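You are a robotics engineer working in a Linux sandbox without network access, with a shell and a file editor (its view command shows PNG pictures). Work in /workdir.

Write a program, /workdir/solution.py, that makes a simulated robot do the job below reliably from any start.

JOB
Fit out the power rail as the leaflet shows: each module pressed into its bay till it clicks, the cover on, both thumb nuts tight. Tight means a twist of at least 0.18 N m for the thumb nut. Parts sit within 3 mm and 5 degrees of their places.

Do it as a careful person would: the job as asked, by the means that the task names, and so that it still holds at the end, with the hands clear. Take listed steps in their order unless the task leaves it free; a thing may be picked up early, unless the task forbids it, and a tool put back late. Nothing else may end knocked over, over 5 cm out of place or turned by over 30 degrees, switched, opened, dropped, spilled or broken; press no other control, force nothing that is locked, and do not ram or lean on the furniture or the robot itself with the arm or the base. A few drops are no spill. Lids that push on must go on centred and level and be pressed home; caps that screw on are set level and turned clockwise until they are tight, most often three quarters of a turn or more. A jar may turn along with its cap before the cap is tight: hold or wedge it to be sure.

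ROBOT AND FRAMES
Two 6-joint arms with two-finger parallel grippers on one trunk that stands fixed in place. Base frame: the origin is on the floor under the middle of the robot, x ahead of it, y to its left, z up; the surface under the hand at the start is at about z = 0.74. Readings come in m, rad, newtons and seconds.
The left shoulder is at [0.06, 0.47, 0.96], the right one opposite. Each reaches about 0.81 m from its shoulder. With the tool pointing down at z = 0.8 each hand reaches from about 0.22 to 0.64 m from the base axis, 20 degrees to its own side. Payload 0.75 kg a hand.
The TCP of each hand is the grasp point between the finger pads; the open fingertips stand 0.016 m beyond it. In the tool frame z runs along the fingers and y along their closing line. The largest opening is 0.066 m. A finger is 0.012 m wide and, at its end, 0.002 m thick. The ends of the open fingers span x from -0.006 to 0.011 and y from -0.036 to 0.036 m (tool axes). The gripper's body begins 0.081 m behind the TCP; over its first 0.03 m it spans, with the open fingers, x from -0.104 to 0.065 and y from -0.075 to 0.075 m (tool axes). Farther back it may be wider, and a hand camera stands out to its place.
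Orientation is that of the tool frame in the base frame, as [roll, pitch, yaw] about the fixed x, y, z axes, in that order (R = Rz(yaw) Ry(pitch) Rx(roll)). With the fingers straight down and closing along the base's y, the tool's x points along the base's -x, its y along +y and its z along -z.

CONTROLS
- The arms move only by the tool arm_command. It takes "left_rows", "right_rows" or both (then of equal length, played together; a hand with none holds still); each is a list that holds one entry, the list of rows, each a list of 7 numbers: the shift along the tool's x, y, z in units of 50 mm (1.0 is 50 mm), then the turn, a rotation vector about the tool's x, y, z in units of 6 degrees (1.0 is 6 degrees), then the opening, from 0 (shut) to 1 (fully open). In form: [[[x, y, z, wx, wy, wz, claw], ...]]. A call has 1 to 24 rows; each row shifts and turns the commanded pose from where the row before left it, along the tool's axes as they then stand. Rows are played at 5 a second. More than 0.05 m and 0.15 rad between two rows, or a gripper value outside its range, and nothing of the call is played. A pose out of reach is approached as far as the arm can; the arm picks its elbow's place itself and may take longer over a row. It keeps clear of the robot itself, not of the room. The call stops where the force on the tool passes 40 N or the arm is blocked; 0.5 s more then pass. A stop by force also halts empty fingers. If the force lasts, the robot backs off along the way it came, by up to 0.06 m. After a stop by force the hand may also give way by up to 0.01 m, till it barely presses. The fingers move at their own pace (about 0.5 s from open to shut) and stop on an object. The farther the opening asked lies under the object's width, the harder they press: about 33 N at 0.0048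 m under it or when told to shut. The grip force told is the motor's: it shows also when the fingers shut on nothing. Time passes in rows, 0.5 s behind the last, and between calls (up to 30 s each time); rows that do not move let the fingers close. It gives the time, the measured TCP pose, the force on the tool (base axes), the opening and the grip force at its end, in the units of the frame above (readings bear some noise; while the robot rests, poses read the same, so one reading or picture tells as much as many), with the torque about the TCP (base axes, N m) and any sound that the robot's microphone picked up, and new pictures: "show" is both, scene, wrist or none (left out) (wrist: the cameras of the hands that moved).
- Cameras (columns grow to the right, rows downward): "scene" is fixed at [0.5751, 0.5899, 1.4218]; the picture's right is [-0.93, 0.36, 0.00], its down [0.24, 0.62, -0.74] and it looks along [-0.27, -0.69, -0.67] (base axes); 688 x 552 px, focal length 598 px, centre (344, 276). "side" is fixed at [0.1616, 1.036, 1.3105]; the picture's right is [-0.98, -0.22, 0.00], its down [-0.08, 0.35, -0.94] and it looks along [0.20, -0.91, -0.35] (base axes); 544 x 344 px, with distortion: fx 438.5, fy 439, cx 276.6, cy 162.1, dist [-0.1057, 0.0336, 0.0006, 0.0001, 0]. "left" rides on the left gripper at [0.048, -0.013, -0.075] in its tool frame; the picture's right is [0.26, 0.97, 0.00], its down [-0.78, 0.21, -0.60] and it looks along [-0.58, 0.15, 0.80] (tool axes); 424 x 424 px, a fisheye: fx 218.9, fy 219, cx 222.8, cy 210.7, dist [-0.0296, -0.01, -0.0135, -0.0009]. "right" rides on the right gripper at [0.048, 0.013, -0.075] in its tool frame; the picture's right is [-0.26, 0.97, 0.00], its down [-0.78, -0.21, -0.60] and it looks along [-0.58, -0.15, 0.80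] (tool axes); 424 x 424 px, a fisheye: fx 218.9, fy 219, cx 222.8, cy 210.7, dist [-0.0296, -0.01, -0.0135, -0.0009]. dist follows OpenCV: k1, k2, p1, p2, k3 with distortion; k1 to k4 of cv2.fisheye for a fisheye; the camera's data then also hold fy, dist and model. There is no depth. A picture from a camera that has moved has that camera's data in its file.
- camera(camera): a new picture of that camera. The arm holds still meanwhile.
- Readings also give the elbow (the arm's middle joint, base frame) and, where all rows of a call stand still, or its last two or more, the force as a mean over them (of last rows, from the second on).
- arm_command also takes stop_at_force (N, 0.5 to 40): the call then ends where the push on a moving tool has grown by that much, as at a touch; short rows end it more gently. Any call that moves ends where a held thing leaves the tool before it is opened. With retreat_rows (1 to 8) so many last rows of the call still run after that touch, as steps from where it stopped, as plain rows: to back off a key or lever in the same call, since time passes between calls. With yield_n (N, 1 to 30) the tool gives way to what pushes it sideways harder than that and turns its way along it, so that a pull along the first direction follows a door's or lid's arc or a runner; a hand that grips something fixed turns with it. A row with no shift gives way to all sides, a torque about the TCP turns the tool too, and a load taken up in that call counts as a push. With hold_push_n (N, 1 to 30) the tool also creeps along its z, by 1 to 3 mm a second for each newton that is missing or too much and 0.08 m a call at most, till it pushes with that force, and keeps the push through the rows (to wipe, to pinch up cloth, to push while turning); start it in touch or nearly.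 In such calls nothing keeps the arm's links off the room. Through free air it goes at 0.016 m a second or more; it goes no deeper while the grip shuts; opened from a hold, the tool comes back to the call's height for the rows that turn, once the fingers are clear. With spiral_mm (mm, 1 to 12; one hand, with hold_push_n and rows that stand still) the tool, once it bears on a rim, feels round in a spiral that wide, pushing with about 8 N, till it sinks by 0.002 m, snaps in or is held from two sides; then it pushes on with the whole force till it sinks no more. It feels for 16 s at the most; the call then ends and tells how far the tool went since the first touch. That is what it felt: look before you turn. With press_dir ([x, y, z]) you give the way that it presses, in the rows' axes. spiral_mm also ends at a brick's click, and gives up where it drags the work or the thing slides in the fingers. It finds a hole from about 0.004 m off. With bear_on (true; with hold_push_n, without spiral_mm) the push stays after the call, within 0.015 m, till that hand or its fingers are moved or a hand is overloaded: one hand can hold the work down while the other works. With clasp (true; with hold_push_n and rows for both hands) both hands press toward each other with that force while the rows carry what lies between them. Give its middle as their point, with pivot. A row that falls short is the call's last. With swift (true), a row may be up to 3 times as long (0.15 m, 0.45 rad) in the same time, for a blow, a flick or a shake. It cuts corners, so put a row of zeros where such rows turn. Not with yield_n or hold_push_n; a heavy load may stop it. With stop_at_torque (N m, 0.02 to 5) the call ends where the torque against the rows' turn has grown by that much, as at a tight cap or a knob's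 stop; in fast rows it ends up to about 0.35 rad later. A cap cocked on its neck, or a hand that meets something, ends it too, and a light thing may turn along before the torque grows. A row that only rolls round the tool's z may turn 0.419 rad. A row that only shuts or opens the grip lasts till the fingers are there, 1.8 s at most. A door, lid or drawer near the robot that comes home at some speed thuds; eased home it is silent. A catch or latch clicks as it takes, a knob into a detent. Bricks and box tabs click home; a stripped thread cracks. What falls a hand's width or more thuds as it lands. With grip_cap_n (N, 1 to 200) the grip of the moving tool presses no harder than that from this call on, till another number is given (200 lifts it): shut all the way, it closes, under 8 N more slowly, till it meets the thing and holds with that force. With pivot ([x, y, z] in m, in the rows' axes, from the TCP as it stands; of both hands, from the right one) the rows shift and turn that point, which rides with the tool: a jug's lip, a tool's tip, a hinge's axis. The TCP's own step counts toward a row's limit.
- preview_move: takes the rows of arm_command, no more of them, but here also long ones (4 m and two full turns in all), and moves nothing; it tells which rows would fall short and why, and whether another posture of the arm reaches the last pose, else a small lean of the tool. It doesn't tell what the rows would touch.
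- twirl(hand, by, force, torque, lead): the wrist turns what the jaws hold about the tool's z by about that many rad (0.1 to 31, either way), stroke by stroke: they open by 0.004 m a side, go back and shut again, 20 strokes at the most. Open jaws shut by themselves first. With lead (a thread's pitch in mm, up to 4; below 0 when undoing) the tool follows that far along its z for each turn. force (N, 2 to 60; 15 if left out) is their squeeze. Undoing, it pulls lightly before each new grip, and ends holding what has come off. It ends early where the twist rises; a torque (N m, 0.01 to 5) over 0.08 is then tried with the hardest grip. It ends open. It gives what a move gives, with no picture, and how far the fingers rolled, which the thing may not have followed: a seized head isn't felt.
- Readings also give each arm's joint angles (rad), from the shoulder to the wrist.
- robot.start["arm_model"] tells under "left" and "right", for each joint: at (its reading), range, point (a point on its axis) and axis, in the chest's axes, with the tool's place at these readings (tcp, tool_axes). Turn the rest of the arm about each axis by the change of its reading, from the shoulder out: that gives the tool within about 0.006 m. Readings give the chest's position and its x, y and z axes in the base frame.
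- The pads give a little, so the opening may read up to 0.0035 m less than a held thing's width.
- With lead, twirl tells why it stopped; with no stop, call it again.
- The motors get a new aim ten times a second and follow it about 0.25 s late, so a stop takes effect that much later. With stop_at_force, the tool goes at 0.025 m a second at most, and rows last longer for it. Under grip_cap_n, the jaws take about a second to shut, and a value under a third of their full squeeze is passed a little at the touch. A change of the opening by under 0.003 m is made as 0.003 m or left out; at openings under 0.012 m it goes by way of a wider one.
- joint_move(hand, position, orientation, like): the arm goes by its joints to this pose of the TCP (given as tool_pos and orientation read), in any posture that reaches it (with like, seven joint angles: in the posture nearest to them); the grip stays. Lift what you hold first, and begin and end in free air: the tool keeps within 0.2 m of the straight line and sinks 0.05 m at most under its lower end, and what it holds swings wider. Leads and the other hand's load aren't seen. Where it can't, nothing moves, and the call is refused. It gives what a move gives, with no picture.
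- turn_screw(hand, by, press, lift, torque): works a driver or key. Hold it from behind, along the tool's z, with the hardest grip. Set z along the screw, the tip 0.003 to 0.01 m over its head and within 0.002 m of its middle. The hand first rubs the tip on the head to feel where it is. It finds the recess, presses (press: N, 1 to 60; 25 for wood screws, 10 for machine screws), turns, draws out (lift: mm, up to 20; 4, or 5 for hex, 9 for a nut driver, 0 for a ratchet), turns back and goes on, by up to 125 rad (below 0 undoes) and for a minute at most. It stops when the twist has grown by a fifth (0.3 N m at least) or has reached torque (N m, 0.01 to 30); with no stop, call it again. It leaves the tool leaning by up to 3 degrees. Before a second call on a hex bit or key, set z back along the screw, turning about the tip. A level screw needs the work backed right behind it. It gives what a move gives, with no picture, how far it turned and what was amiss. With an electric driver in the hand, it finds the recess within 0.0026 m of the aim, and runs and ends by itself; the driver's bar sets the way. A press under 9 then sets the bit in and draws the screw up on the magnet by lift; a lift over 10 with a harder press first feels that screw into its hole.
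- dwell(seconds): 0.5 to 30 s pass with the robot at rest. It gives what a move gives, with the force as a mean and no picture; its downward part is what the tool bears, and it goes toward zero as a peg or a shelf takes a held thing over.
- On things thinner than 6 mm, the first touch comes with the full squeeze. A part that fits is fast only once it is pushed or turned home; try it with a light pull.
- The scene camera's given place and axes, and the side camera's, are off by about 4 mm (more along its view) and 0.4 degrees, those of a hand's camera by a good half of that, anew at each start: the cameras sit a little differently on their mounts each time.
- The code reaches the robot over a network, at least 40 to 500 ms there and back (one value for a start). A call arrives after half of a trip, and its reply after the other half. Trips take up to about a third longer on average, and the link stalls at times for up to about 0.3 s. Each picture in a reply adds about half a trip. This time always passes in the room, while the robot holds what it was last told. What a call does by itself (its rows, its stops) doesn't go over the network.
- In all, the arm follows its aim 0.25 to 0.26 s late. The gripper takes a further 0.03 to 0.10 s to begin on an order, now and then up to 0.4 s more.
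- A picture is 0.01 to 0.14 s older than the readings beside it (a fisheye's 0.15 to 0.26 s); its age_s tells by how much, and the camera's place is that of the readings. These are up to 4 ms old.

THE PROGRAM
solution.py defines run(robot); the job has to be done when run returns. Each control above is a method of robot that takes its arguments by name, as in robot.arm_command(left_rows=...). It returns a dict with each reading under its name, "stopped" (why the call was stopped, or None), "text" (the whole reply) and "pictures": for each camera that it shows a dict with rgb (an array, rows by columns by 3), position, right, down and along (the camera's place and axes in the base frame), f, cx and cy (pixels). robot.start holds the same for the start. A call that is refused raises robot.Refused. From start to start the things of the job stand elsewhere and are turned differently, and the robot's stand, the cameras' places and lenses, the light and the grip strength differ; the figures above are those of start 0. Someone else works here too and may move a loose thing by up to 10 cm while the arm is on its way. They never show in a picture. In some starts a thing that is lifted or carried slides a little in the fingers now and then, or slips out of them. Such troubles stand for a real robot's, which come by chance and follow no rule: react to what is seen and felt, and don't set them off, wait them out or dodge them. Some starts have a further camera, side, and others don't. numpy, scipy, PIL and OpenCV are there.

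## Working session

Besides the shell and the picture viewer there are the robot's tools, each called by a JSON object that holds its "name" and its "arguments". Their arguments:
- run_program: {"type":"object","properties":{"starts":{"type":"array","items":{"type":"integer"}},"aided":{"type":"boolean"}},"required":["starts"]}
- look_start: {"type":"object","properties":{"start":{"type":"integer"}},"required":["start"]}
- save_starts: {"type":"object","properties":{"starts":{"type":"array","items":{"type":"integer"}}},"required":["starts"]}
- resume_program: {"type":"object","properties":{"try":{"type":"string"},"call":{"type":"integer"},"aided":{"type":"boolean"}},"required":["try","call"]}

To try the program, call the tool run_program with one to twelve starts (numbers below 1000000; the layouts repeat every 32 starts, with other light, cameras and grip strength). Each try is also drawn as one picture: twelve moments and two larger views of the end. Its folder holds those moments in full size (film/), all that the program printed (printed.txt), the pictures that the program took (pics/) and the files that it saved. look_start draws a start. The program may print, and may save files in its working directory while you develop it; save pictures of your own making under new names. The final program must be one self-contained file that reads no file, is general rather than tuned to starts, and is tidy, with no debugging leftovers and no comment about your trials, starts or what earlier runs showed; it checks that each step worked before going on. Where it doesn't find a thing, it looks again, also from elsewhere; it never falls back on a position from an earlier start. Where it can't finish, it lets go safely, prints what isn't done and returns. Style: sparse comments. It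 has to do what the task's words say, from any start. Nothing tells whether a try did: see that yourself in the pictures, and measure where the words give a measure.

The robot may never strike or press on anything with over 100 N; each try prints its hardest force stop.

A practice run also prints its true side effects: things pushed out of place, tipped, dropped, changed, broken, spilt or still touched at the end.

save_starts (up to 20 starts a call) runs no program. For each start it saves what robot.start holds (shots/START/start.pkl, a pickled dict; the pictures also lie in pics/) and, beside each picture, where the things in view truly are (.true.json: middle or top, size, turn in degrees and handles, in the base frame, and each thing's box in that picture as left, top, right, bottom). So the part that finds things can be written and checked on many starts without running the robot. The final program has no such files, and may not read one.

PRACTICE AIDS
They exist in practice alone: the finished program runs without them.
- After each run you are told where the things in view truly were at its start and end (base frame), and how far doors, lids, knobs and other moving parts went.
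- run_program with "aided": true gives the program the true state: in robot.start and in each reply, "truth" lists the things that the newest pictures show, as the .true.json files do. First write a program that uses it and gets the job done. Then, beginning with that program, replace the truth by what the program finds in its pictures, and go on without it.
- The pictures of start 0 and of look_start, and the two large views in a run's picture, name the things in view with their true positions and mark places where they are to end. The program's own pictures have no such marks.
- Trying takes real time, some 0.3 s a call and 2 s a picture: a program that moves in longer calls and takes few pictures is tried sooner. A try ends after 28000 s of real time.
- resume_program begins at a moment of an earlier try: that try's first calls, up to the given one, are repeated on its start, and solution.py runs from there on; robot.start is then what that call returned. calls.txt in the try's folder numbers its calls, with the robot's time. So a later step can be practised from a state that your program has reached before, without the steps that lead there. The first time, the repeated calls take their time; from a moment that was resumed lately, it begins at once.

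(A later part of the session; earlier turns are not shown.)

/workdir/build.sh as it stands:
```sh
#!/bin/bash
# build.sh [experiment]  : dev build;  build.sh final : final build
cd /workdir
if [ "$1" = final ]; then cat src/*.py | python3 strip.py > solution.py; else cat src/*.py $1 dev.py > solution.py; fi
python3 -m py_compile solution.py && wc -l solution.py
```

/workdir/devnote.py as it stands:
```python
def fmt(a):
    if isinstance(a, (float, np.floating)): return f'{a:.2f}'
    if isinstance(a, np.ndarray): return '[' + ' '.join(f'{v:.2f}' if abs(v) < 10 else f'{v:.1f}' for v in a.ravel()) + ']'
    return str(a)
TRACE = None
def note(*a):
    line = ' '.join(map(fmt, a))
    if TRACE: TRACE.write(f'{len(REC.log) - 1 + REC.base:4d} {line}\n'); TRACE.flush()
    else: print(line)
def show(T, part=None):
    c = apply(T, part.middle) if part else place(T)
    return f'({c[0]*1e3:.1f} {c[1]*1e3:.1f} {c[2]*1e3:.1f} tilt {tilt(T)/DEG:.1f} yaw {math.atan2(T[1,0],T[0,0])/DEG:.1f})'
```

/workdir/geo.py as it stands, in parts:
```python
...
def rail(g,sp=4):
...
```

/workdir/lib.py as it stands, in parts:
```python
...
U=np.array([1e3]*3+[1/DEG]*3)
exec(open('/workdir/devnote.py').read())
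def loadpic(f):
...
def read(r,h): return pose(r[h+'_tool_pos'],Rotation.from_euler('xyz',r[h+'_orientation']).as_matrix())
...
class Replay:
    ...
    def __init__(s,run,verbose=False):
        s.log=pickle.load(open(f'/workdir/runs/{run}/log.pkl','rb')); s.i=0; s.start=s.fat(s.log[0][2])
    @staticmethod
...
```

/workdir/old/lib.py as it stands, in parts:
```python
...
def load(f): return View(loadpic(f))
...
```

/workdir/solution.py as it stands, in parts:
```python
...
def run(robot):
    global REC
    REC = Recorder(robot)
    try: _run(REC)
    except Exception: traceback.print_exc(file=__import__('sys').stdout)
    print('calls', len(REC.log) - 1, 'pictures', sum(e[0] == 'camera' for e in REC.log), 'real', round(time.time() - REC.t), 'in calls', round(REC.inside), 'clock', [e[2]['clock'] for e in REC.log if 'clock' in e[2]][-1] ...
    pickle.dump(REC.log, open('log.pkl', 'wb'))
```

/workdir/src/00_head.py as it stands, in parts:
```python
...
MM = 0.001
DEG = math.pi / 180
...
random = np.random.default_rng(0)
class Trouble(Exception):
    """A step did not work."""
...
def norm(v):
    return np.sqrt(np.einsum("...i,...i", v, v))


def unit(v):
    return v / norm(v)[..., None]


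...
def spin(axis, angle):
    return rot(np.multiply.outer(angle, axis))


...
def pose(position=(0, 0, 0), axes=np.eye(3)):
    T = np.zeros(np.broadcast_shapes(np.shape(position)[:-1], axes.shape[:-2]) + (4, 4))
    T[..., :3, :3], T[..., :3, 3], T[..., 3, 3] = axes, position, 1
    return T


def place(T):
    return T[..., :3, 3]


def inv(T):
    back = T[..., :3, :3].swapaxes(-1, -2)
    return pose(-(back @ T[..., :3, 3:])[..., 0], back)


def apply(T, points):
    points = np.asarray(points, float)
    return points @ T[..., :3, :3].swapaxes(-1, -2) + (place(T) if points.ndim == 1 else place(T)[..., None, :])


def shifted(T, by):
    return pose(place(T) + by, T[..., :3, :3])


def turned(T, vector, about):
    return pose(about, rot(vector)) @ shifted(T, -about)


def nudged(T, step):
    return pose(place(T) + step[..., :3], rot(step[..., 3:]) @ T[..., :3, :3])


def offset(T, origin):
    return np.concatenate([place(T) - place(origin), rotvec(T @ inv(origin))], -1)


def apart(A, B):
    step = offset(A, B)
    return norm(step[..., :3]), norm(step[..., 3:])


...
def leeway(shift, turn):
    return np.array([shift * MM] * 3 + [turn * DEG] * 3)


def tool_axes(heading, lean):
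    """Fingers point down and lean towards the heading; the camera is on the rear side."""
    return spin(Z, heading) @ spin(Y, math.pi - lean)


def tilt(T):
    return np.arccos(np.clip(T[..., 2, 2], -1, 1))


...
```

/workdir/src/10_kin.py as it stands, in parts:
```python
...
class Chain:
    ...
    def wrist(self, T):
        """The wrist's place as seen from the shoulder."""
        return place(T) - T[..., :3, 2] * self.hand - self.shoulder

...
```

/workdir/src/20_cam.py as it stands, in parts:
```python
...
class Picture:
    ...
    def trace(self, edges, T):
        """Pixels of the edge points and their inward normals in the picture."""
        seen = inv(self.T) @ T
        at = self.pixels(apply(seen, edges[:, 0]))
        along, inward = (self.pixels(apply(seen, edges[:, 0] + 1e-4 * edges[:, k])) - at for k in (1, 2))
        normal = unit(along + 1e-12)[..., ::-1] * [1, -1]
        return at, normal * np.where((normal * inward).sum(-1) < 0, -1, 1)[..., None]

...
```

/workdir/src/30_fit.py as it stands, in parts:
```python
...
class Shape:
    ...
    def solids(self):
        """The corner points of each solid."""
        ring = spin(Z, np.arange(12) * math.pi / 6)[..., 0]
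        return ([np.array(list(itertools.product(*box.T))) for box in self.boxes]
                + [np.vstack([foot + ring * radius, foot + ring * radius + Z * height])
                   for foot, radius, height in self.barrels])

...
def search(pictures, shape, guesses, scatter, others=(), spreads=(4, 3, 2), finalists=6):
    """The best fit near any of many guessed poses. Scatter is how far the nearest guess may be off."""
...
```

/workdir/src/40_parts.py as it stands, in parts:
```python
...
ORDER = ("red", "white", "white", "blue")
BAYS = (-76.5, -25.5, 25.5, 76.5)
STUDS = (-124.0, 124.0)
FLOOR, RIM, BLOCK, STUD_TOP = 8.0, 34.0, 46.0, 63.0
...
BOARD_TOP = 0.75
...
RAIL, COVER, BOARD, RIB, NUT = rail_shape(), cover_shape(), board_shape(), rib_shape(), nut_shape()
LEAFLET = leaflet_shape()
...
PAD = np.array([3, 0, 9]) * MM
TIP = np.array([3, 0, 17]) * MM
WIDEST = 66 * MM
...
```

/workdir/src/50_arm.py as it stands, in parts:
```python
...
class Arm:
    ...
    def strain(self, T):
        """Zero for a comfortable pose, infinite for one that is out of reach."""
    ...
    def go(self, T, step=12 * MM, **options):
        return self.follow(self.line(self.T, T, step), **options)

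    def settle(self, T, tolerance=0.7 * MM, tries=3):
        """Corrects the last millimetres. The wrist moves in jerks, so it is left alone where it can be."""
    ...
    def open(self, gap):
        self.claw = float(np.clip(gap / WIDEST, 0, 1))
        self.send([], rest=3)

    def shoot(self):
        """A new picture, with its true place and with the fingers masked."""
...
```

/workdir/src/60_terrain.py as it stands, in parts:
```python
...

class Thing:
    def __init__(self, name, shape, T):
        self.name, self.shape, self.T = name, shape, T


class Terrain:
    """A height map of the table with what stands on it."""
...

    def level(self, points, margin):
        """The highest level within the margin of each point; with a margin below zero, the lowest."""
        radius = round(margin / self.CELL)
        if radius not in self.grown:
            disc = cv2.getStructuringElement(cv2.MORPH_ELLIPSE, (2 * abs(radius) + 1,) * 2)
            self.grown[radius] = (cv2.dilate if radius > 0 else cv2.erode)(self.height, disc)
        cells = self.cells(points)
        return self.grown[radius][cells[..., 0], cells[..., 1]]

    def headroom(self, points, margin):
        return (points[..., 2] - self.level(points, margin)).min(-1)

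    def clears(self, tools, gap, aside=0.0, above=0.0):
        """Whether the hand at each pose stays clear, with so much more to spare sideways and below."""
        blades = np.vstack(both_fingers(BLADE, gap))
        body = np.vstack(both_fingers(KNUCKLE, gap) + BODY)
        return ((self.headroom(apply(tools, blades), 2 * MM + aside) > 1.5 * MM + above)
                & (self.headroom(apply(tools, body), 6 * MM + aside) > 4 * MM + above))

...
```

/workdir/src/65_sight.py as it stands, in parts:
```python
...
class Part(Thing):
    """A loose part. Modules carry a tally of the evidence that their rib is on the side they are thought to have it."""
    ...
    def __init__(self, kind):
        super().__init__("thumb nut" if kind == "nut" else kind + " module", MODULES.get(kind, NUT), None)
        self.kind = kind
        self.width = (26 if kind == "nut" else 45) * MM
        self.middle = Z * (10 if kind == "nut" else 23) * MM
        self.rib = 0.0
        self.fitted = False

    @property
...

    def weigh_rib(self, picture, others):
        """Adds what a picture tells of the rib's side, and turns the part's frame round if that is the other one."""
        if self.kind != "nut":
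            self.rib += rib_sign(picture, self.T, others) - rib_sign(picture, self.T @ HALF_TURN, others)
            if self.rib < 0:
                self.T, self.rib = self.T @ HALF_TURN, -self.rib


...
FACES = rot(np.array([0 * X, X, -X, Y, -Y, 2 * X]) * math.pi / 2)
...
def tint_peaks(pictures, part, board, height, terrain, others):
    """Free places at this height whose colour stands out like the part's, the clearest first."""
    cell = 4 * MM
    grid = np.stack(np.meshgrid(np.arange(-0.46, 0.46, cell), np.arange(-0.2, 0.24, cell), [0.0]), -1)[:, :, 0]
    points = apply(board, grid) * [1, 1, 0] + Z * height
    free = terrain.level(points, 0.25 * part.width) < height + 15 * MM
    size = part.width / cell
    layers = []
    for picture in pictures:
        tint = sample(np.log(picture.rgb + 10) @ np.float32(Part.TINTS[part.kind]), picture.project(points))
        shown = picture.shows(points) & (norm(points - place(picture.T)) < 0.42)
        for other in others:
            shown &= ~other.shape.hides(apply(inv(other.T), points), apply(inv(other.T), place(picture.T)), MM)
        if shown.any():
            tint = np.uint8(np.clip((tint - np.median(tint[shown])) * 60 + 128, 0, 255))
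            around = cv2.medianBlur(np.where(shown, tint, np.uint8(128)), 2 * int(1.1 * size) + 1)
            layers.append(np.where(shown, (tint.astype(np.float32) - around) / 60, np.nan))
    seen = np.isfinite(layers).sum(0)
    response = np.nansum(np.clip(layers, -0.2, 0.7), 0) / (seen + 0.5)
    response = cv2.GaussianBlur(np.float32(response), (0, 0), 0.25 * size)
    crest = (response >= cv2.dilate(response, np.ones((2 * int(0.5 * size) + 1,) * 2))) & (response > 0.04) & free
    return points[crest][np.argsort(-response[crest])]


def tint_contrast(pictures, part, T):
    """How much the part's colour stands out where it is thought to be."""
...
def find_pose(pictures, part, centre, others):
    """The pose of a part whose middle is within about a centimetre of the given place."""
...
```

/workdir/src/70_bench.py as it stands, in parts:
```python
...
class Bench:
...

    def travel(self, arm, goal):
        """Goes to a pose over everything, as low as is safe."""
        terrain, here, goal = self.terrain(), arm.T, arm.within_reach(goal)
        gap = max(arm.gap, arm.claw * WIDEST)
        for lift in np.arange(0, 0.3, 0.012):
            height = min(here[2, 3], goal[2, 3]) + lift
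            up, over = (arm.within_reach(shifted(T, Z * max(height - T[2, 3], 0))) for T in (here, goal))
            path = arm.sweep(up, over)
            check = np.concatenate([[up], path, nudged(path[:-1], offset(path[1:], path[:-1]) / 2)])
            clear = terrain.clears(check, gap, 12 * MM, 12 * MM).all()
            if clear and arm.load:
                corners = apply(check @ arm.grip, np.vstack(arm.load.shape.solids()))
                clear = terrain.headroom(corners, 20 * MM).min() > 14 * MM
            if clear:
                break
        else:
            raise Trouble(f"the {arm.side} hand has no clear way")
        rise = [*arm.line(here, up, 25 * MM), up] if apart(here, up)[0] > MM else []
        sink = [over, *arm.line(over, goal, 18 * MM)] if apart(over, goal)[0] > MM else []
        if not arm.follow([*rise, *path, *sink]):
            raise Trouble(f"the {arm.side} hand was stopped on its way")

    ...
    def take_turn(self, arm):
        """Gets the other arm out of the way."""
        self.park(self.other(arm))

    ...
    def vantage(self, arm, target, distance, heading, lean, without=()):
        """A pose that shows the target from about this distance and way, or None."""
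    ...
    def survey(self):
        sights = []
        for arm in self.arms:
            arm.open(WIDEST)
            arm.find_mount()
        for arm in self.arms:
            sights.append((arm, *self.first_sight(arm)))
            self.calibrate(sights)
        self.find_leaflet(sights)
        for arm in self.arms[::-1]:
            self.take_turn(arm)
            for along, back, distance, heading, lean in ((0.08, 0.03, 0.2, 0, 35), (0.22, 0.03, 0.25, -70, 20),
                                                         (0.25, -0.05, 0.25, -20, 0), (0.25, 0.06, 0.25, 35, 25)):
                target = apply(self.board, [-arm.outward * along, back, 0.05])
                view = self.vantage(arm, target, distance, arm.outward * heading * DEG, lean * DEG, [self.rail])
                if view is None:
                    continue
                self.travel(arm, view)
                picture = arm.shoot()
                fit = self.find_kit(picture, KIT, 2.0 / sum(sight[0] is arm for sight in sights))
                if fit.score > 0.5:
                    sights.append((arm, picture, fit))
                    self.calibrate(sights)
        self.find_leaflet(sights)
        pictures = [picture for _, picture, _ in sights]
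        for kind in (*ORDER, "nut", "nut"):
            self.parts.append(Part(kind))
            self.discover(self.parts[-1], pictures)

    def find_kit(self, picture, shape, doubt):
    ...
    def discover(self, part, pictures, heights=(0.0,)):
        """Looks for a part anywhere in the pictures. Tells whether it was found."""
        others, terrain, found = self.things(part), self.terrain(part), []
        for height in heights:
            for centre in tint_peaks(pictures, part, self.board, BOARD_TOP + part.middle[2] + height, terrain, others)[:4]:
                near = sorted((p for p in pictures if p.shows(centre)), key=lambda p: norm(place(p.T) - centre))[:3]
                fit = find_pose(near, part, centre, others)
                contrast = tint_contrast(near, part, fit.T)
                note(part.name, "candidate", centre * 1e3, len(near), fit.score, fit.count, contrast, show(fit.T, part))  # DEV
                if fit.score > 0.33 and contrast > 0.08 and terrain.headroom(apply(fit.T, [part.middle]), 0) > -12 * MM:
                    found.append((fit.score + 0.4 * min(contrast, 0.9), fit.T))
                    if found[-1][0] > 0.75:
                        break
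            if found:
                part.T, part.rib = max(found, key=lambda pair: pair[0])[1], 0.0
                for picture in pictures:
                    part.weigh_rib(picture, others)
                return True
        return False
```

```bash
cd /workdir && python3 - <<'E'
s=open('src/70_bench.py').read()
s=s.replace('''        for kind in (*ORDER, "nut", "nut"):
            self.parts.append(Part(kind))
            self.discover(self.parts[-1], pictures)
''','''        self.parts = [Part(kind) for kind in ("red", "blue", "white", "white", "nut", "nut")]
        for part in self.parts:
            self.discover(part, pictures)
''')
s=s.replace('''    def travel(self, arm, goal):''','''    def move_rail(self, T):
        self.rail.T = level(T)
        for thing in (self.cover, *self.parts):
            if thing.seat is not None:
                thing.T = self.rail.T @ thing.seat

    def travel(self, arm, goal):''')
open('src/70_bench.py','w').write(s)
s=open('src/60_terrain.py').read()
s=s.replace('''class Thing:
    def __init__(self, name, shape, T):
        self.name, self.shape, self.T = name, shape, T
''','''class Thing:
    """Its seat is its pose on the rail, once it is there."""

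    def __init__(self, name, shape, T):
        self.name, self.shape, self.T, self.seat = name, shape, T, None
''')
s=s.replace("def level(self, points, margin)","def top(self, points, margin)").replace("self.level(points, margin)","self.top(points, margin)")
open('src/60_terrain.py','w').write(s)
s=open('src/65_sight.py').read()
s=s.replace("terrain.level(","terrain.top(").replace("        self.fitted = False\n","        self.opening = self.width + 11 * MM\n")
open('src/65_sight.py','w').write(s)
E
cat > src/75_plan.py <<'E'


# ---------------------------------------------------------------- choosing grasps

def grasps(part):
    """Poses of the tool in the part's frame, and what each costs."""
    if part.kind == "nut":
        leans = np.arange(-172.5, 181, 7.5) * DEG
        axes = tool_axes(0 * leans, leans)
        return pose(np.outer(9 + 1.5 * np.cos(leans), Z * MM) - axes @ NIP, axes), 0.3 * np.sin(leans) ** 2
    quarters, leans = (v.ravel() for v in np.meshgrid(range(4), np.arange(-170, 181, 10) * DEG))
    across = quarters % 2 == 0
    quarters, leans, across = (v[~across | (np.abs(leans) < 71 * DEG)] for v in (quarters, leans, across))
    axes = tool_axes(quarters * math.pi / 2, leans)
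    return pose(np.outer(32 + 1.5 * across, Z * MM) - axes @ PAD, axes), 0.3 * np.sin(leans) ** 2


def alike(part, T):
    """All poses that look like the given one."""
    turns = np.arange(0, 360, 10 if part.kind == "nut" else 360) * DEG
    return T[..., None, :, :] @ pose(axes=spin(Z, turns))


def bother(arm, terrain, tools, gap):
    """What it costs to have the hand at each pose; infinite where it cannot be there."""
    cost = np.full(tools.shape[:-2], np.inf)
    fine = (tools[..., 2, 2] < -0.25) & (np.abs(tools[..., 2, 1]) < 0.45) & (norm(arm.chain.wrist(tools)) < arm.STRETCH)
    cost[fine] = arm.strain(tools[fine]) + 3 * tools[fine][:, 2, 1] ** 2
    for aside, above, penalty in ((0, 0, np.inf), (4 * MM, MM, 0.8), (10 * MM, MM, 0.2)):
        fine = np.isfinite(cost)
        cost[fine] += np.where(terrain.clears(tools[fine], gap, aside, above), 0, penalty)
    return cost


class Plan:
    """The cheapest way for a part to its goal. It may be put down and taken anew, also by the other hand."""

    REGRASP = 3.0

    def __init__(self, bench, part, goal):
        self.bench, self.part, self.goals = bench, part, alike(part, goal)
        self.terrain = bench.terrain(part)
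        self.grasps, self.price = grasps(part)
        self.rests, self.groups, self.risk = self.resting_poses()
        arrive = np.array([self.arrival(arm, self.grasps).min(0) for arm in bench.arms])
        self.holding, self.lying = arrive, np.full(len(self.risk), np.inf)
        if len(self.rests):
            costs = np.array([self.access(arm, self.rests, self.grasps) for arm in bench.arms])
            costs = np.minimum.reduceat(costs, np.unique(self.groups, return_index=True)[1], 1)
            for _ in range(4):
                self.lying = (costs + (self.holding + self.price)[:, None]).min((0, 2)) + self.risk + self.REGRASP
                self.holding = np.minimum(arrive, (costs + self.lying[:, None]).min(1))

    def resting_poses(self):
        """Poses on free, flat spots, in groups that look alike, and how risky each group is."""
        part, board, terrain = self.part, self.bench.board, self.terrain
        spots = apply(board, [[x * MM, y * MM, 0] for x in range(-260, 261, 40) for y in (-140, -65, -35, 1, 35, 65)])
        spots[:, 2] = terrain.top(spots, -0.55 * part.width)
        spots = spots[(terrain.top(spots, 0.72 * part.width + 5 * MM) < spots[:, 2] + MM) & (spots[:, 2] > BOARD_TOP - 0.02)]
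        risks = 0.5 * (spots[:, 2] < BOARD_TOP - 5 * MM) + (terrain.top(spots, part.width + 15 * MM) > BOARD_TOP + 5 * MM) * 0.3
        yaws = spin(Z, np.arange(0, 360, 15) * DEG)
        ways = [(axes, 0.0) for axes in (yaws[:1] if part.kind == "nut" else yaws)]
        if part.T[2, 2] < -0.5:
            ways += [(yaw @ face, 1.0) for yaw in yaws[::2] for face in (FACES[1:2] if part.kind == "nut" else FACES[[1, 3, 4]])]
        corners = np.vstack(part.shape.solids())
        rests, groups, risk = [], [], []
        for (spot, spot_risk), (axes, way_risk) in itertools.product(zip(spots, risks), ways):
            T = part.poses(spot, axes)
            variants = alike(part, shifted(T, Z * (spot[2] - apply(T, corners)[:, 2].min())))
            rests += list(variants[::18] if way_risk else variants)
            groups += [len(risk)] * (len(rests) - len(groups))
            risk.append(spot_risk + way_risk)
        return np.array(rests), np.array(groups), np.array(risk)

    def access(self, arm, poses, tools):
        return bother(arm, self.terrain, poses[:, None] @ tools, self.part.opening)

    def arrival(self, arm, tools):
        return bother(arm, self.terrain, self.goals[:, None] @ tools, self.part.width + 2 * MM)

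    def first_grasp(self):
        """The arm that is to take the part where it lies, and its tool's pose."""
        poses = alike(self.part, self.part.T)
        costs = np.array([self.access(arm, poses, self.grasps) for arm in self.bench.arms]) + (self.holding + self.price)[:, None]
        if not np.isfinite(costs.min()):
            raise Trouble(f"no hand can take the {self.part.name}")
        hand, variant, grasp = np.unravel_index(costs.argmin(), costs.shape)
        note("plan", self.part.name, self.bench.arms[hand].side, costs.min(), "lean", 180 - tilt(self.grasps[grasp]) / DEG, "closing", self.grasps[grasp][:3, 1], "rests", len(self.rests))  # DEV
        return self.bench.arms[hand], poses[variant] @ self.grasps[grasp]

    def next_pose(self, arm):
        """Where the held part goes next, and whether that is its goal."""
        tool = inv(arm.grip)[None]
        arrive = self.arrival(arm, tool)[:, 0]
        detour = self.access(arm, self.rests, tool)[:, 0] + self.lying[self.groups]
        note("next", arrive.min(), detour.min())  # DEV
        if np.isfinite(arrive.min()) and arrive.min() <= detour.min():
            return self.goals[arrive.argmin()], True
        if not np.isfinite(detour.min()):
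            detour = self.access(arm, self.rests, tool)[:, 0] + self.risk[self.groups]
        return self.rests[detour.argmin()], False
E
cat > src/80_handle.py <<'E'


# ---------------------------------------------------------------- handling parts

def refit(picture, shape, T, doubt, others):
    """Fits a shape that is within about the doubt of T."""
    guesses = nudged(T, random.normal(size=(1500, 6)) * doubt)
    return search([picture], shape, np.concatenate([[T], guesses]), np.minimum(doubt, leeway(1.2, 2)), others, (3, 2), 4)


def at_rest(part, T):
    """A part that lies nearly flat on a face lies quite flat."""
    up = T[2, :3]
    if part.kind == "nut" and abs(up[2]) < 0.15:
        flat = unit(up * [1, 1, 0])
    else:
        flat = np.round(up) * (np.abs(up).max() > math.cos((9 if part.kind == "nut" else 5) * DEG))
    return turned(T, T[:3, :3] @ np.cross(flat, up), apply(T, part.middle))


class Handler(Bench):
    """Takes parts, carries them and puts them down."""

    def look_closely(self, part):
        """Finds the part's pose, and the side of its rib, from near by."""
        if part.T is None:
            return self.seek(part)
        arm = min(self.arms, key=lambda arm: norm(part.centre - arm.chain.shoulder))
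        self.take_turn(arm)
        toward = part.centre - arm.chain.shoulder
        heading = math.atan2(toward[1], toward[0])
        if part.kind != "nut":
            normal = part.T[:3, 1] * np.sign(part.T[:3, 1] @ toward)
            heading = math.atan2(normal[1], normal[0])
        view = self.vantage(arm, part.centre, 0.135 + 0.4 * part.width, heading, 30 * DEG, [part])
        if view is None:
            return
        self.travel(arm, view)
        if not self.sight(arm, part, arm.shoot(), True):
            self.seek(part)

    def sight(self, arm, part, picture, afresh=False):
        """Takes the part's pose from a picture. Tells whether it is there, about where it was."""
        others = self.things(part)
        fit = refit(picture, part.shape, part.T, leeway(3, 3), others)
        if afresh or fit.score < 0.55:
            fit = max(fit, find_pose([picture], part, part.centre, others), key=lambda fit: fit.score + 0.02 * fit.T[2, 2])
        contrast = tint_contrast([picture], part, fit.T)
        note("sight", part.name, fit.score, fit.count, "contrast", contrast, show(fit.T, part), "moved", (apply(fit.T, part.middle) - part.centre) * 1e3)  # DEV
        keep(picture, part, fit, others, "sight")  # DEV
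        if fit.score < 0.42 or contrast < 0.03:
            return False
        part.update(at_rest(part, fit.T))
        part.weigh_rib(picture, others)
        note("   rib now", part.rib, show(part.T, part))  # DEV
        return True

    def seek(self, part):
        raise Trouble(f"the {part.name} is not in sight")

    def pick(self, arm, part, tool):
        """Tells whether the part was taken; if not, it lies otherwise than was thought."""
        self.take_turn(arm)
        arm.open(part.opening)
        planned = part.T
        closing = tool[:3, 1]
        back = unit(Z - closing * closing[2])
        self.travel(arm, shifted(tool, back * (0.45 * part.width + 22 * MM)))
        if not self.sight(arm, part, arm.shoot()):
            self.seek(part)
            return False
        distance, angle = apart(part.T, planned)
        tool = part.T @ inv(planned) @ tool
        if distance > 8 * MM or angle > 10 * DEG or norm(arm.chain.wrist(tool)) > arm.STRETCH:
            return False
        arm.go(shifted(tool, back * (0.45 * part.width + 10 * MM)))
        if not arm.go(tool, 8 * MM):
            raise Trouble(f"the {arm.side} hand met something at the {part.name}")
        arm.settle(tool, MM, 2)
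        note("at grasp", offset(arm.T, tool) * U, arm.force)  # DEV
        arm.open(0)
        note("gap", arm.gap * 1e3, offset(arm.T, tool) * U, arm.force)  # DEV
        if abs(arm.gap - part.width + 1.5 * MM) > 3 * MM:
            arm.open(part.opening)
            arm.go(shifted(tool, back * 40 * MM))
            raise Trouble(f"the {part.name} was missed")
        arm.load, arm.grip = part, inv(arm.T) @ part.T
        arm.grip = shifted(arm.grip, -Y * apply(arm.grip, part.middle)[1])
        arm.go(shifted(arm.T, Z * 30 * MM))
        self.check_grip(arm, arm.shoot())
        return True

    def check_grip(self, arm, picture):
        """Finds how the part sits in the fingers."""
        part = arm.load
        fit = refit(picture, part.shape, picture.tool @ arm.grip, leeway(1.5, 2), ())
        note("grip", fit.score, fit.count, offset(inv(picture.tool) @ fit.T, arm.grip) * U, "gap", arm.gap * 1e3)  # DEV
        keep(picture, part, fit, (), "grip")  # DEV
        if fit.score < 0.4:
            raise Trouble(f"the {part.name} is not in the hand")
        part.T = fit.T
        part.weigh_rib(picture, ())
        arm.grip = inv(picture.tool) @ part.T

    def let_go(self, arm, gap):
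        part = arm.load
        part.T, arm.load = arm.T @ arm.grip, None
        arm.open(gap)
        arm.go(shifted(arm.T, Z * 35 * MM))

    def put_down(self, arm, T):
        part, tool = arm.load, T @ inv(arm.grip)
        self.travel(arm, shifted(tool, Z * 10 * MM))
        arm.go(shifted(tool, -Z * 1.5 * MM), 4 * MM, free=False)
        note("put down", show(T, part), offset(arm.T, tool) * U, arm.force)  # DEV
        self.let_go(arm, part.opening)
        part.T = T

    def fetch(self, part, goal):
        """Takes the part in a way that suits its goal. Returns the arm and the goal's pose for that grip."""
        self.look_closely(part)
        for _ in range(10):
            plan = Plan(self, part, goal)
            arm, tool = plan.first_grasp()
            if self.pick(arm, part, tool):
                T, arrives = plan.next_pose(arm)
                if arrives:
                    return arm, T
                self.put_down(arm, T)
        raise Trouble(f"the {part.name} cannot be taken in the right way")
E
python3 - <<'E'
s=open('/workdir/src/40_parts.py').read()
s=s.replace("TIP = np","NIP = np.array([3, 0, 13]) * MM\nTIP = np"); open('/workdir/src/40_parts.py','w').write(s)
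s=open('/workdir/src/65_sight.py').read()
s=s.replace('''    def weigh_rib(self''','''    def update(self, T):
        """Takes a new pose; of those that look alike, the one nearest to the old."""
        turns = T @ pose(axes=spin(Z, np.arange(0, 360, 2 if self.kind == "nut" else 180) * DEG))
        angles = apart(turns, self.T)[1]
        if angles.min() > 25 * DEG:
            self.rib = 0.0
        self.T = turns[angles.argmin()]

    def weigh_rib(self''')
open('/workdir/src/65_sight.py','w').write(s)
E
cat >> devnote.py <<'E'
KEPT = []
def keep(picture, part, fit, others, tag):
    if TRACE: KEPT.append(dict(call=len(REC.log) - 1, tag=tag, kind=getattr(part, 'kind', part.name), T=fit.T, score=fit.score, cam=picture.T, tool=picture.tool, mask=cv2.imencode('.png', picture.mask)[1],
        others=[(getattr(o, 'kind', o.name), o.T) for o in others]))
E
cat > dev.py <<'E'


# ---- development harness
import pickle, time, traceback, os, sys
np.set_printoptions(precision=2, suppress=True, linewidth=200)
U = np.array([1e3] * 3 + [1 / DEG] * 3)
exec(open('/workdir/devnote.py').read())
class Recorder:
    def __init__(s, robot):
        s.robot, s.start, s.Refused, s.log, s.t = robot, robot.start, robot.Refused, [], time.time()
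        s.log.append(('start', {}, s.slim(robot.start))); s.inside = s.base = 0
    def slim(s, r):
        r = dict(r)
        r['pictures'] = {k: {**p, 'rgb': cv2.imencode('.png', np.asarray(p['rgb']))[1]} for k, p in r.get('pictures', {}).items() if k in ('left', 'right')}
        return r
    def __getattr__(s, name):
        if name.startswith('__'): raise AttributeError(name)
        def call(**kw):
            t = time.time(); r = getattr(s.robot, name)(**kw); s.inside += time.time() - t
            s.log.append((name, kw, s.slim(r)))
            if r.get('stopped'): note('  STOP', r['stopped'][:200])
            for l in r.get('text', '').split('\n'):
                if not l.startswith(('left', 'right', 'clock', 'chest')) and l.strip() and name != 'camera' and l not in str(r.get('stopped')): note('  TEXT', l[:200])
            return r
        return call
def checkpoint(b, label):
    d = dict(call=len(REC.log) - 1 + REC.base, start={k: v for k, v in REC.start.items() if k != 'pictures'}, pics=REC.log[0][2]['pictures'], board=b.board,
             things=[{k: v for k, v in vars(t).items() if k != 'shape'} for t in (b.rail, b.cover, b.leaflet, *b.parts)],
             arms=[{**{k: v for k, v in vars(a).items() if k not in ('robot', 'chain', 'load', 'reply')}, 'reply': {k: v for k, v in a.reply.items() if k != 'pictures'},
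                    'load': a.load and [b.cover, *b.parts].index(a.load) + 1} for a in b.arms])
    pickle.dump(d, open(f'ck_{label}.pkl', 'wb')); note('CHECKPOINT', label)
def restore(cls, robot, file):
    d = pickle.load(open('/workdir/runs/' + file, 'rb'))
    robot.start = {**d['start'], 'pictures': {k: {**p, 'rgb': cv2.imdecode(p['rgb'], 1)} for k, p in d['pics'].items()}}; robot.base = d['call']
    robot.log[0] = ('start', {}, robot.slim(robot.start))
    b = cls(robot); b.board = d['board']
    things = [Thing('', RAIL, None), Thing('', COVER, None), Thing('', LEAFLET, None)] + [Part(t['kind']) for t in d['things'][3:]]
    for t, v in zip(things, d['things']): vars(t).update(v)
    b.rail, b.cover, b.leaflet, *b.parts = things
    for a, v in zip(b.arms, d['arms']): vars(a).update(v); a.load = v['load'] and [b.cover, *b.parts][v['load'] - 1]
    return b
_run = run
def run(robot):
    global REC, TRACE
    REC = Recorder(robot); TRACE = open('trace.txt', 'w')
    try: _run(REC)
    except Exception: print(traceback.format_exc()[-900:]); note(traceback.format_exc())
    print('calls', len(REC.log) - 1, 'pictures', sum(e[0] == 'camera' for e in REC.log), 'real', round(time.time() - REC.t), 'in calls', round(REC.inside), 'cpu', round(time.process_time()), 'clock', [e[2]['clock'] for e in REC.log if 'clock' in e[2]][-1])
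    pickle.dump(REC.log, open('log.pkl', 'wb')); pickle.dump(KEPT, open('kept.pkl', 'wb'))
E
cat > t.py <<'E'
from lib import *
st=int(sys.argv[1])
r=Replay(f'006_start{st}'); b=Handler(r); b.survey()
mods=[b.parts[i] for i in (0,2,3,1)]
for i,p in enumerate(mods+b.parts[4:]):
    goal=b.rail.T@pose(np.array([BAYS[i],0,28])*MM) if i<4 else b.rail.T@pose(np.array([STUDS[i-4],0,54])*MM)
    t=time.time(); pl=Plan(b,p,goal)
    try:
        arm,tool=pl.first_grasp(); arm.grip=inv(tool)@p.T; T,a=pl.next_pose(arm); print('   ',a,show(T,p),round(time.time()-t,1))
    except Trouble as e: print(e)
    p.T=b.rail.T@pose(np.array([BAYS[i],0,8])*MM) if i<4 else goal
E
for s in 0 4 7; do python3 t.py $s | grep -v "rib \[\|candidate" | cut -c1-150; done
```

```text
plan red module right 0.60 lean 50.00 closing [-1.00 0.00 0.00] rests 360
next 0.29 3.35
    True (559.2 -5.0 800.0 tilt 0.3 yaw -89.5) 0.6
plan white module right 4.08 lean 40.00 closing [-1.00 0.00 0.00] rests 384
next inf 3.23
    False (436.8 -302.9 772.6 tilt 0.0 yaw 165.0) 0.6
plan white module right 0.11 lean 30.00 closing [-0.00 -1.00 0.00] rests 432
next 0.03 3.09
    True (560.2 -107.0 800.4 tilt 0.3 yaw -89.5) 0.8
plan blue module right 3.29 lean 50.00 closing [0.00 1.00 0.00] rests 480
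next inf 3.04
    False (436.8 -302.9 772.6 tilt 0.0 yaw 0.0) 0.9
plan thumb nut left 1.28 lean 30.00 closing [0.00 1.00 0.00] rests 1944
next 0.20 3.28
    True (558.8 42.5 812.8 tilt 0.3 yaw -59.5) 0.9
plan thumb nut right 0.21 lean 7.50 closing [0.00 1.00 0.00] rests 1944
next 0.20 3.21
    True (561.1 -205.5 813.8 tilt 0.3 yaw 90.5) 1.0
no hand can take the red module
no hand can take the white module
no hand can take the white module
no hand can take the blue module
plan thumb nut left 1.26 lean 22.50 closing [0.00 1.00 0.00] rests 1944
next 0.20 3.24
    True (602.6 135.3 812.7 tilt 0.2 yaw 79.6) 0.7
no hand can take the thumb nut
plan red module right 0.13 lean 30.00 closing [1.00 -0.00 0.00] rests 240
next 0.05 3.12
    True (552.6 -52.9 801.3 tilt 0.1 yaw -89.2) 0.4
plan white module right 0.56 lean 60.00 closing [-0.00 -1.00 0.00] rests 240
next 0.00 3.08
    True (553.3 -103.9 801.3 tilt 0.1 yaw -89.2) 0.4
plan white module right 0.16 lean 10.00 closing [-0.00 -1.00 0.00] rests 240
next 0.10 3.04
    True (554.0 -154.9 801.4 tilt 0.1 yaw -89.2) 0.4
plan blue module right 0.26 lean 30.00 closing [0.00 1.00 0.00] rests 384
next 0.00 3.01
    True (554.7 -205.9 801.4 tilt 0.1 yaw -89.2) 0.6
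plan thumb nut right 0.31 lean 37.50 closing [0.00 1.00 0.00] rests 1944
next 0.20 3.31
    True (552.0 -5.4 814.3 tilt 0.1 yaw 140.8) 0.9
no hand can take the thumb nut
```

```bash
cd /workdir && python3 - <<'E'
s=open('src/75_plan.py').read()
old=s[s.index('    def resting_poses'):s.index('    def access')]
new='''    def resting_poses(self):
        """Poses on free, flat spots, in groups that look alike, and how risky each group is."""
        part, board, terrain = self.part, self.bench.board, self.terrain
        spots = apply(board, [[x * MM, y * MM, 0] for x in range(-260, 261, 40) for y in (-141, -65, -35, 1, 35, 65)])
        spots[:, 2] = terrain.top(spots, -0.55 * part.width)
        yaws = board[:3, :3] @ spin(Z, np.arange(0, 360, 15) * DEG)
        ways = [(axes, 0.0) for axes in (yaws[:1] if part.kind == "nut" else yaws)]
        if part.T[2, 2] < -0.5:
            ways += [(yaw @ face, 1.0) for yaw in yaws[::2] for face in (FACES[1:2] if part.kind == "nut" else FACES[[1, 3, 4]])]
        rests, groups, risks = [], [], []
        for axes, way_risk in ways:
            outline = part.shape.edges[:, 0] @ axes.T
            poses = part.poses(spots * [1, 1, 0], axes)
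            poses[:, 2, 3] = spots[:, 2] - outline[:, 2].min()
            tight, near = (terrain.top(place(poses)[:, None] + outline, margin).max(1) > spots[:, 2] + MM
                           for margin in (4 * MM, 14 * MM))
            risk = way_risk + 0.5 * near + 0.3 * (spots[:, 2] < BOARD_TOP - 5 * MM)
            for k in np.flatnonzero(~tight & (spots[:, 2] > BOARD_TOP - 20 * MM)):
                variants = alike(part, poses[k])[::18 if way_risk else 1]
                rests += list(variants)
                groups += [len(risks)] * len(variants)
                risks.append(risk[k])
        return np.array(rests), np.array(groups), np.array(risks)

'''
s=s.replace(old,new); open('src/75_plan.py','w').write(s)
E
cat > src/85_job.py <<'E'


# ---------------------------------------------------------------- the job

class Fitter(Handler):
    def find_rail(self, picture, arm=None):
        """The rail's pose as this picture shows it."""
        others = self.things(self.rail)
        if arm and arm.load:
            others.append(Thing("", arm.load.shape, picture.tool @ arm.grip))
        near = picture.tool[:3, 3]
        errors = nudged(pose(near), random.normal(size=(1500, 6)) * leeway(2, 0.6))
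        fit = search([picture], RAIL, errors @ pose(-near) @ self.rail.T, leeway(1.2, 0.5), others, (3, 2), 4)
        note("rail", fit.score, fit.count, offset(fit.T, self.rail.T) * U)  # DEV
        keep(picture, self.rail, fit, others, "rail")  # DEV
        if fit.score < 0.45:
            raise Trouble("the rail is not where it was")
        self.move_rail(fit.T)
        return fit.T

    def line_up(self, arm, seat, heights):
        """Brings the held thing over its seat on the rail, height by height, by what the hand's camera sees."""
        for height in heights:
            picture = arm.shoot()
            self.check_grip(arm, picture)
            rail = self.find_rail(picture, arm)
            miss = offset(inv(rail) @ picture.tool @ arm.grip, seat)
            note("line up", miss * U)  # DEV
            goal = rail @ shifted(seat, Z * height) @ inv(arm.grip)
            arm.go(goal, 5 * MM)
            arm.settle(goal, 0.4 * MM)
            note("   went", offset(arm.T, goal) * U)  # DEV
        return rail
E
cat > exp/m1.py <<'E'
def run(robot):
    b = Fitter(robot)
    b.survey()
    checkpoint(b, 'survey')
    part = b.parts[0]
    seat = pose(np.array([BAYS[0], 0, RIM]) * MM)
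    arm, T = b.fetch(part, b.rail.T @ shifted(seat, -Z * 6 * MM))
    b.travel(arm, shifted(T, Z * 20 * MM) @ inv(arm.grip))
    rail = b.line_up(arm, seat, [4 * MM, 2 * MM, 2 * MM])
    checkpoint(b, 'over')
    for h in (0, -3, -6, -9):
        goal = rail @ shifted(seat, Z * h * MM) @ inv(arm.grip)
        arm.go(goal, 2 * MM, free=False)
        note('down', h, offset(arm.T, goal) * U, arm.force)
        p = arm.shoot(); b.check_grip(arm, p); r = b.find_rail(p, arm); note('  at', offset(inv(r) @ p.tool @ arm.grip, seat) * U)
    checkpoint(b, 'in')
E
for s in 4; do python3 t.py $s | grep -v "rib \[\|candidate" | cut -c1-150; done; ./build.sh exp/m1.py
```

```text
plan red module right 4.07 lean 30.00 closing [1.00 -0.00 0.00] rests 648
next inf 3.93
    False (400.8 32.5 762.1 tilt 0.2 yaw -75.4) 0.7
no hand can take the white module
no hand can take the white module
no hand can take the blue module
plan thumb nut left 1.26 lean 22.50 closing [0.00 1.00 0.00] rests 1944
next 0.20 3.24
    True (602.6 135.3 812.7 tilt 0.2 yaw 79.6) 0.7
no hand can take the thumb nut
1416 solution.py
```

```bash
cd /workdir && sed -i 's/BAYS\[i\],0,28/BAYS[i],0,34/' t.py && sed -i 's/b.rail.T @ shifted(seat, -Z \* 6 \* MM))/b.rail.T @ seat)/; s/shifted(T, Z \* 20 \* MM)/shifted(T, Z * 14 * MM)/' exp/m1.py && python3 t.py 4 | grep -v "rib \[\|candidate" | cut -c1-150; ./build.sh exp/m1.py
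```

```text
plan red module right 4.07 lean 30.00 closing [1.00 -0.00 0.00] rests 648
next inf 3.92
    False (400.8 32.5 762.1 tilt 0.2 yaw -75.4) 0.8
plan white module right 4.24 lean 0.00 closing [-0.00 -1.00 0.00] rests 696
next inf 4.16
    False (400.2 -47.5 762.1 tilt 0.2 yaw -105.4) 0.9
plan white module left 4.62 lean 0.00 closing [0.00 1.00 0.00] rests 892
next inf 4.62
    False (400.8 32.5 762.1 tilt 0.2 yaw -75.4) 1.1
plan blue module left 4.10 lean 10.00 closing [1.00 -0.00 0.00] rests 920
next inf 4.05
    False (400.8 32.5 762.1 tilt 0.2 yaw -75.4) 1.2
plan thumb nut left 1.26 lean 22.50 closing [0.00 1.00 0.00] rests 1944
next 0.20 3.24
    True (602.6 135.3 812.7 tilt 0.2 yaw 79.6) 0.7
no hand can take the thumb nut
1416 solution.py
```

{"name": "run_program", "arguments": {"starts": [0,4]}}

```text
start 0: the program ran to its end; ended at 111 s after 64 calls; force stops 0; side effects: rail switch is still touched; picture: runs/007_start0/film.png
truly, at the start (base frame, m): rail cover middle [0.435, -0.085, 0.766], turned -90.0 degrees; red switch module middle [0.394, -0.376, 0.773], turned -47.0 degrees; white mains module middle [0.377, 0.174, 0.77], turned 146.0 degrees; white mains module middle [0.583, -0.375, 0.773], turned -79.0 degrees; blue charging module middle [0.418, 0.098, 0.773], turned 93.0 degrees; thumb nut middle [0.553, 0.219, 0.758], turned -28.0 degrees; thumb nut middle [0.488, -0.409, 0.753], turned -177.0 degrees; power rail board middle [0.493, -0.085, 0.751], turned -90.0 degrees; power rail middle [0.553, -0.085, 0.781], turned -90.0 degrees
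truly, at the end (base frame, m): rail cover middle [0.435, -0.085, 0.766], turned -90.0 degrees; red switch module middle [0.555, -0.002, 0.819], turned -85.0 degrees; white mains module middle [0.377, 0.174, 0.77], turned 147.0 degrees; white mains module middle [0.583, -0.375, 0.773], turned -79.0 degrees; blue charging module middle [0.418, 0.098, 0.773], turned 93.0 degrees; thumb nut middle [0.553, 0.219, 0.758], turned -28.0 degrees; thumb nut middle [0.488, -0.409, 0.753], turned -177.0 degrees; power rail middle [0.553, -0.085, 0.781], turned -90.0 degrees; power rail board middle [0.493, -0.085, 0.751], turned -90.0 degrees; power rail leaflet middle [0.722, -0.062, 0.873], turned -93.0 degrees; teal t-shirt middle [0.499, 0.71, 0.742], its own corners (two of the hem, then the upper outer ends) [[0.239, 0.528, 0.742], [0.239, 0.892, 0.743], [0.626, 0.985, 0.743], [0.626, 0.436, 0.743]], the middle of its top edge [0.723, 0.71, 0.742], 100% lying open
calls 64 pictures 22 real 136 in calls 115 cpu 22 clock 110.7

start 4: the program ran to its end; ended at 153 s after 83 calls; force stops 0; side effects: rail switch is still touched; picture: runs/007_start4/film.png
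truly, at the start (base frame, m): rail cover middle [0.485, 0.015, 0.766], turned -90.0 degrees; red switch module middle [0.633, -0.204, 0.773], turned -12.0 degrees; white mains module middle [0.502, 0.24, 0.773], turned 7.0 degrees; white mains module middle [0.421, -0.252, 0.769], turned 162.0 degrees; blue charging module middle [0.416, 0.294, 0.769], turned 127.0 degrees; thumb nut middle [0.586, 0.339, 0.748], turned 163.0 degrees; thumb nut middle [0.506, -0.317, 0.753], turned 6.0 degrees; power rail board middle [0.543, 0.015, 0.751], turned -90.0 degrees; power rail middle [0.603, 0.015, 0.781], turned -90.0 degrees; filler cap middle [0.458, -0.392, 0.748], turned 90.0 degrees; gauge cap middle [0.533, -0.392, 0.766], turned 90.0 degrees; purple cutting middle [0.444, -0.472, 0.794], turned 170.0 degrees
truly, at the end (base frame, m): rail cover middle [0.485, 0.015, 0.766], turned -90.0 degrees; red switch module middle [0.604, 0.091, 0.8], turned -90.0 degrees; white mains module middle [0.502, 0.24, 0.773], turned 7.0 degrees; white mains module middle [0.421, -0.252, 0.769], turned 162.0 degrees; blue charging module middle [0.416, 0.294, 0.769], turned 127.0 degrees; thumb nut middle [0.586, 0.339, 0.748], turned 163.0 degrees; thumb nut middle [0.506, -0.317, 0.753], turned 6.0 degrees; power rail middle [0.603, 0.015, 0.781], turned -90.0 degrees; power rail board middle [0.543, 0.015, 0.751], turned -90.0 degrees; power rail leaflet middle [0.818, 0.097, 0.873], turned -92.0 degrees; purple cutting middle [0.444, -0.472, 0.794], turned 170.0 degrees; filler cap middle [0.458, -0.392, 0.748], turned 90.0 degrees; green cutting middle [0.51, -0.472, 0.794], turned 90.0 degrees; gauge cap middle [0.533, -0.392, 0.766], turned 90.0 degrees; purple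 cutting middle [0.576, -0.472, 0.794], turned -110.0 degrees; cutting block middle [0.543, -0.472, 0.75], turned -90.0 degrees
calls 83 pictures 24 real 169 in calls 147 cpu 22 clock 152.9
```

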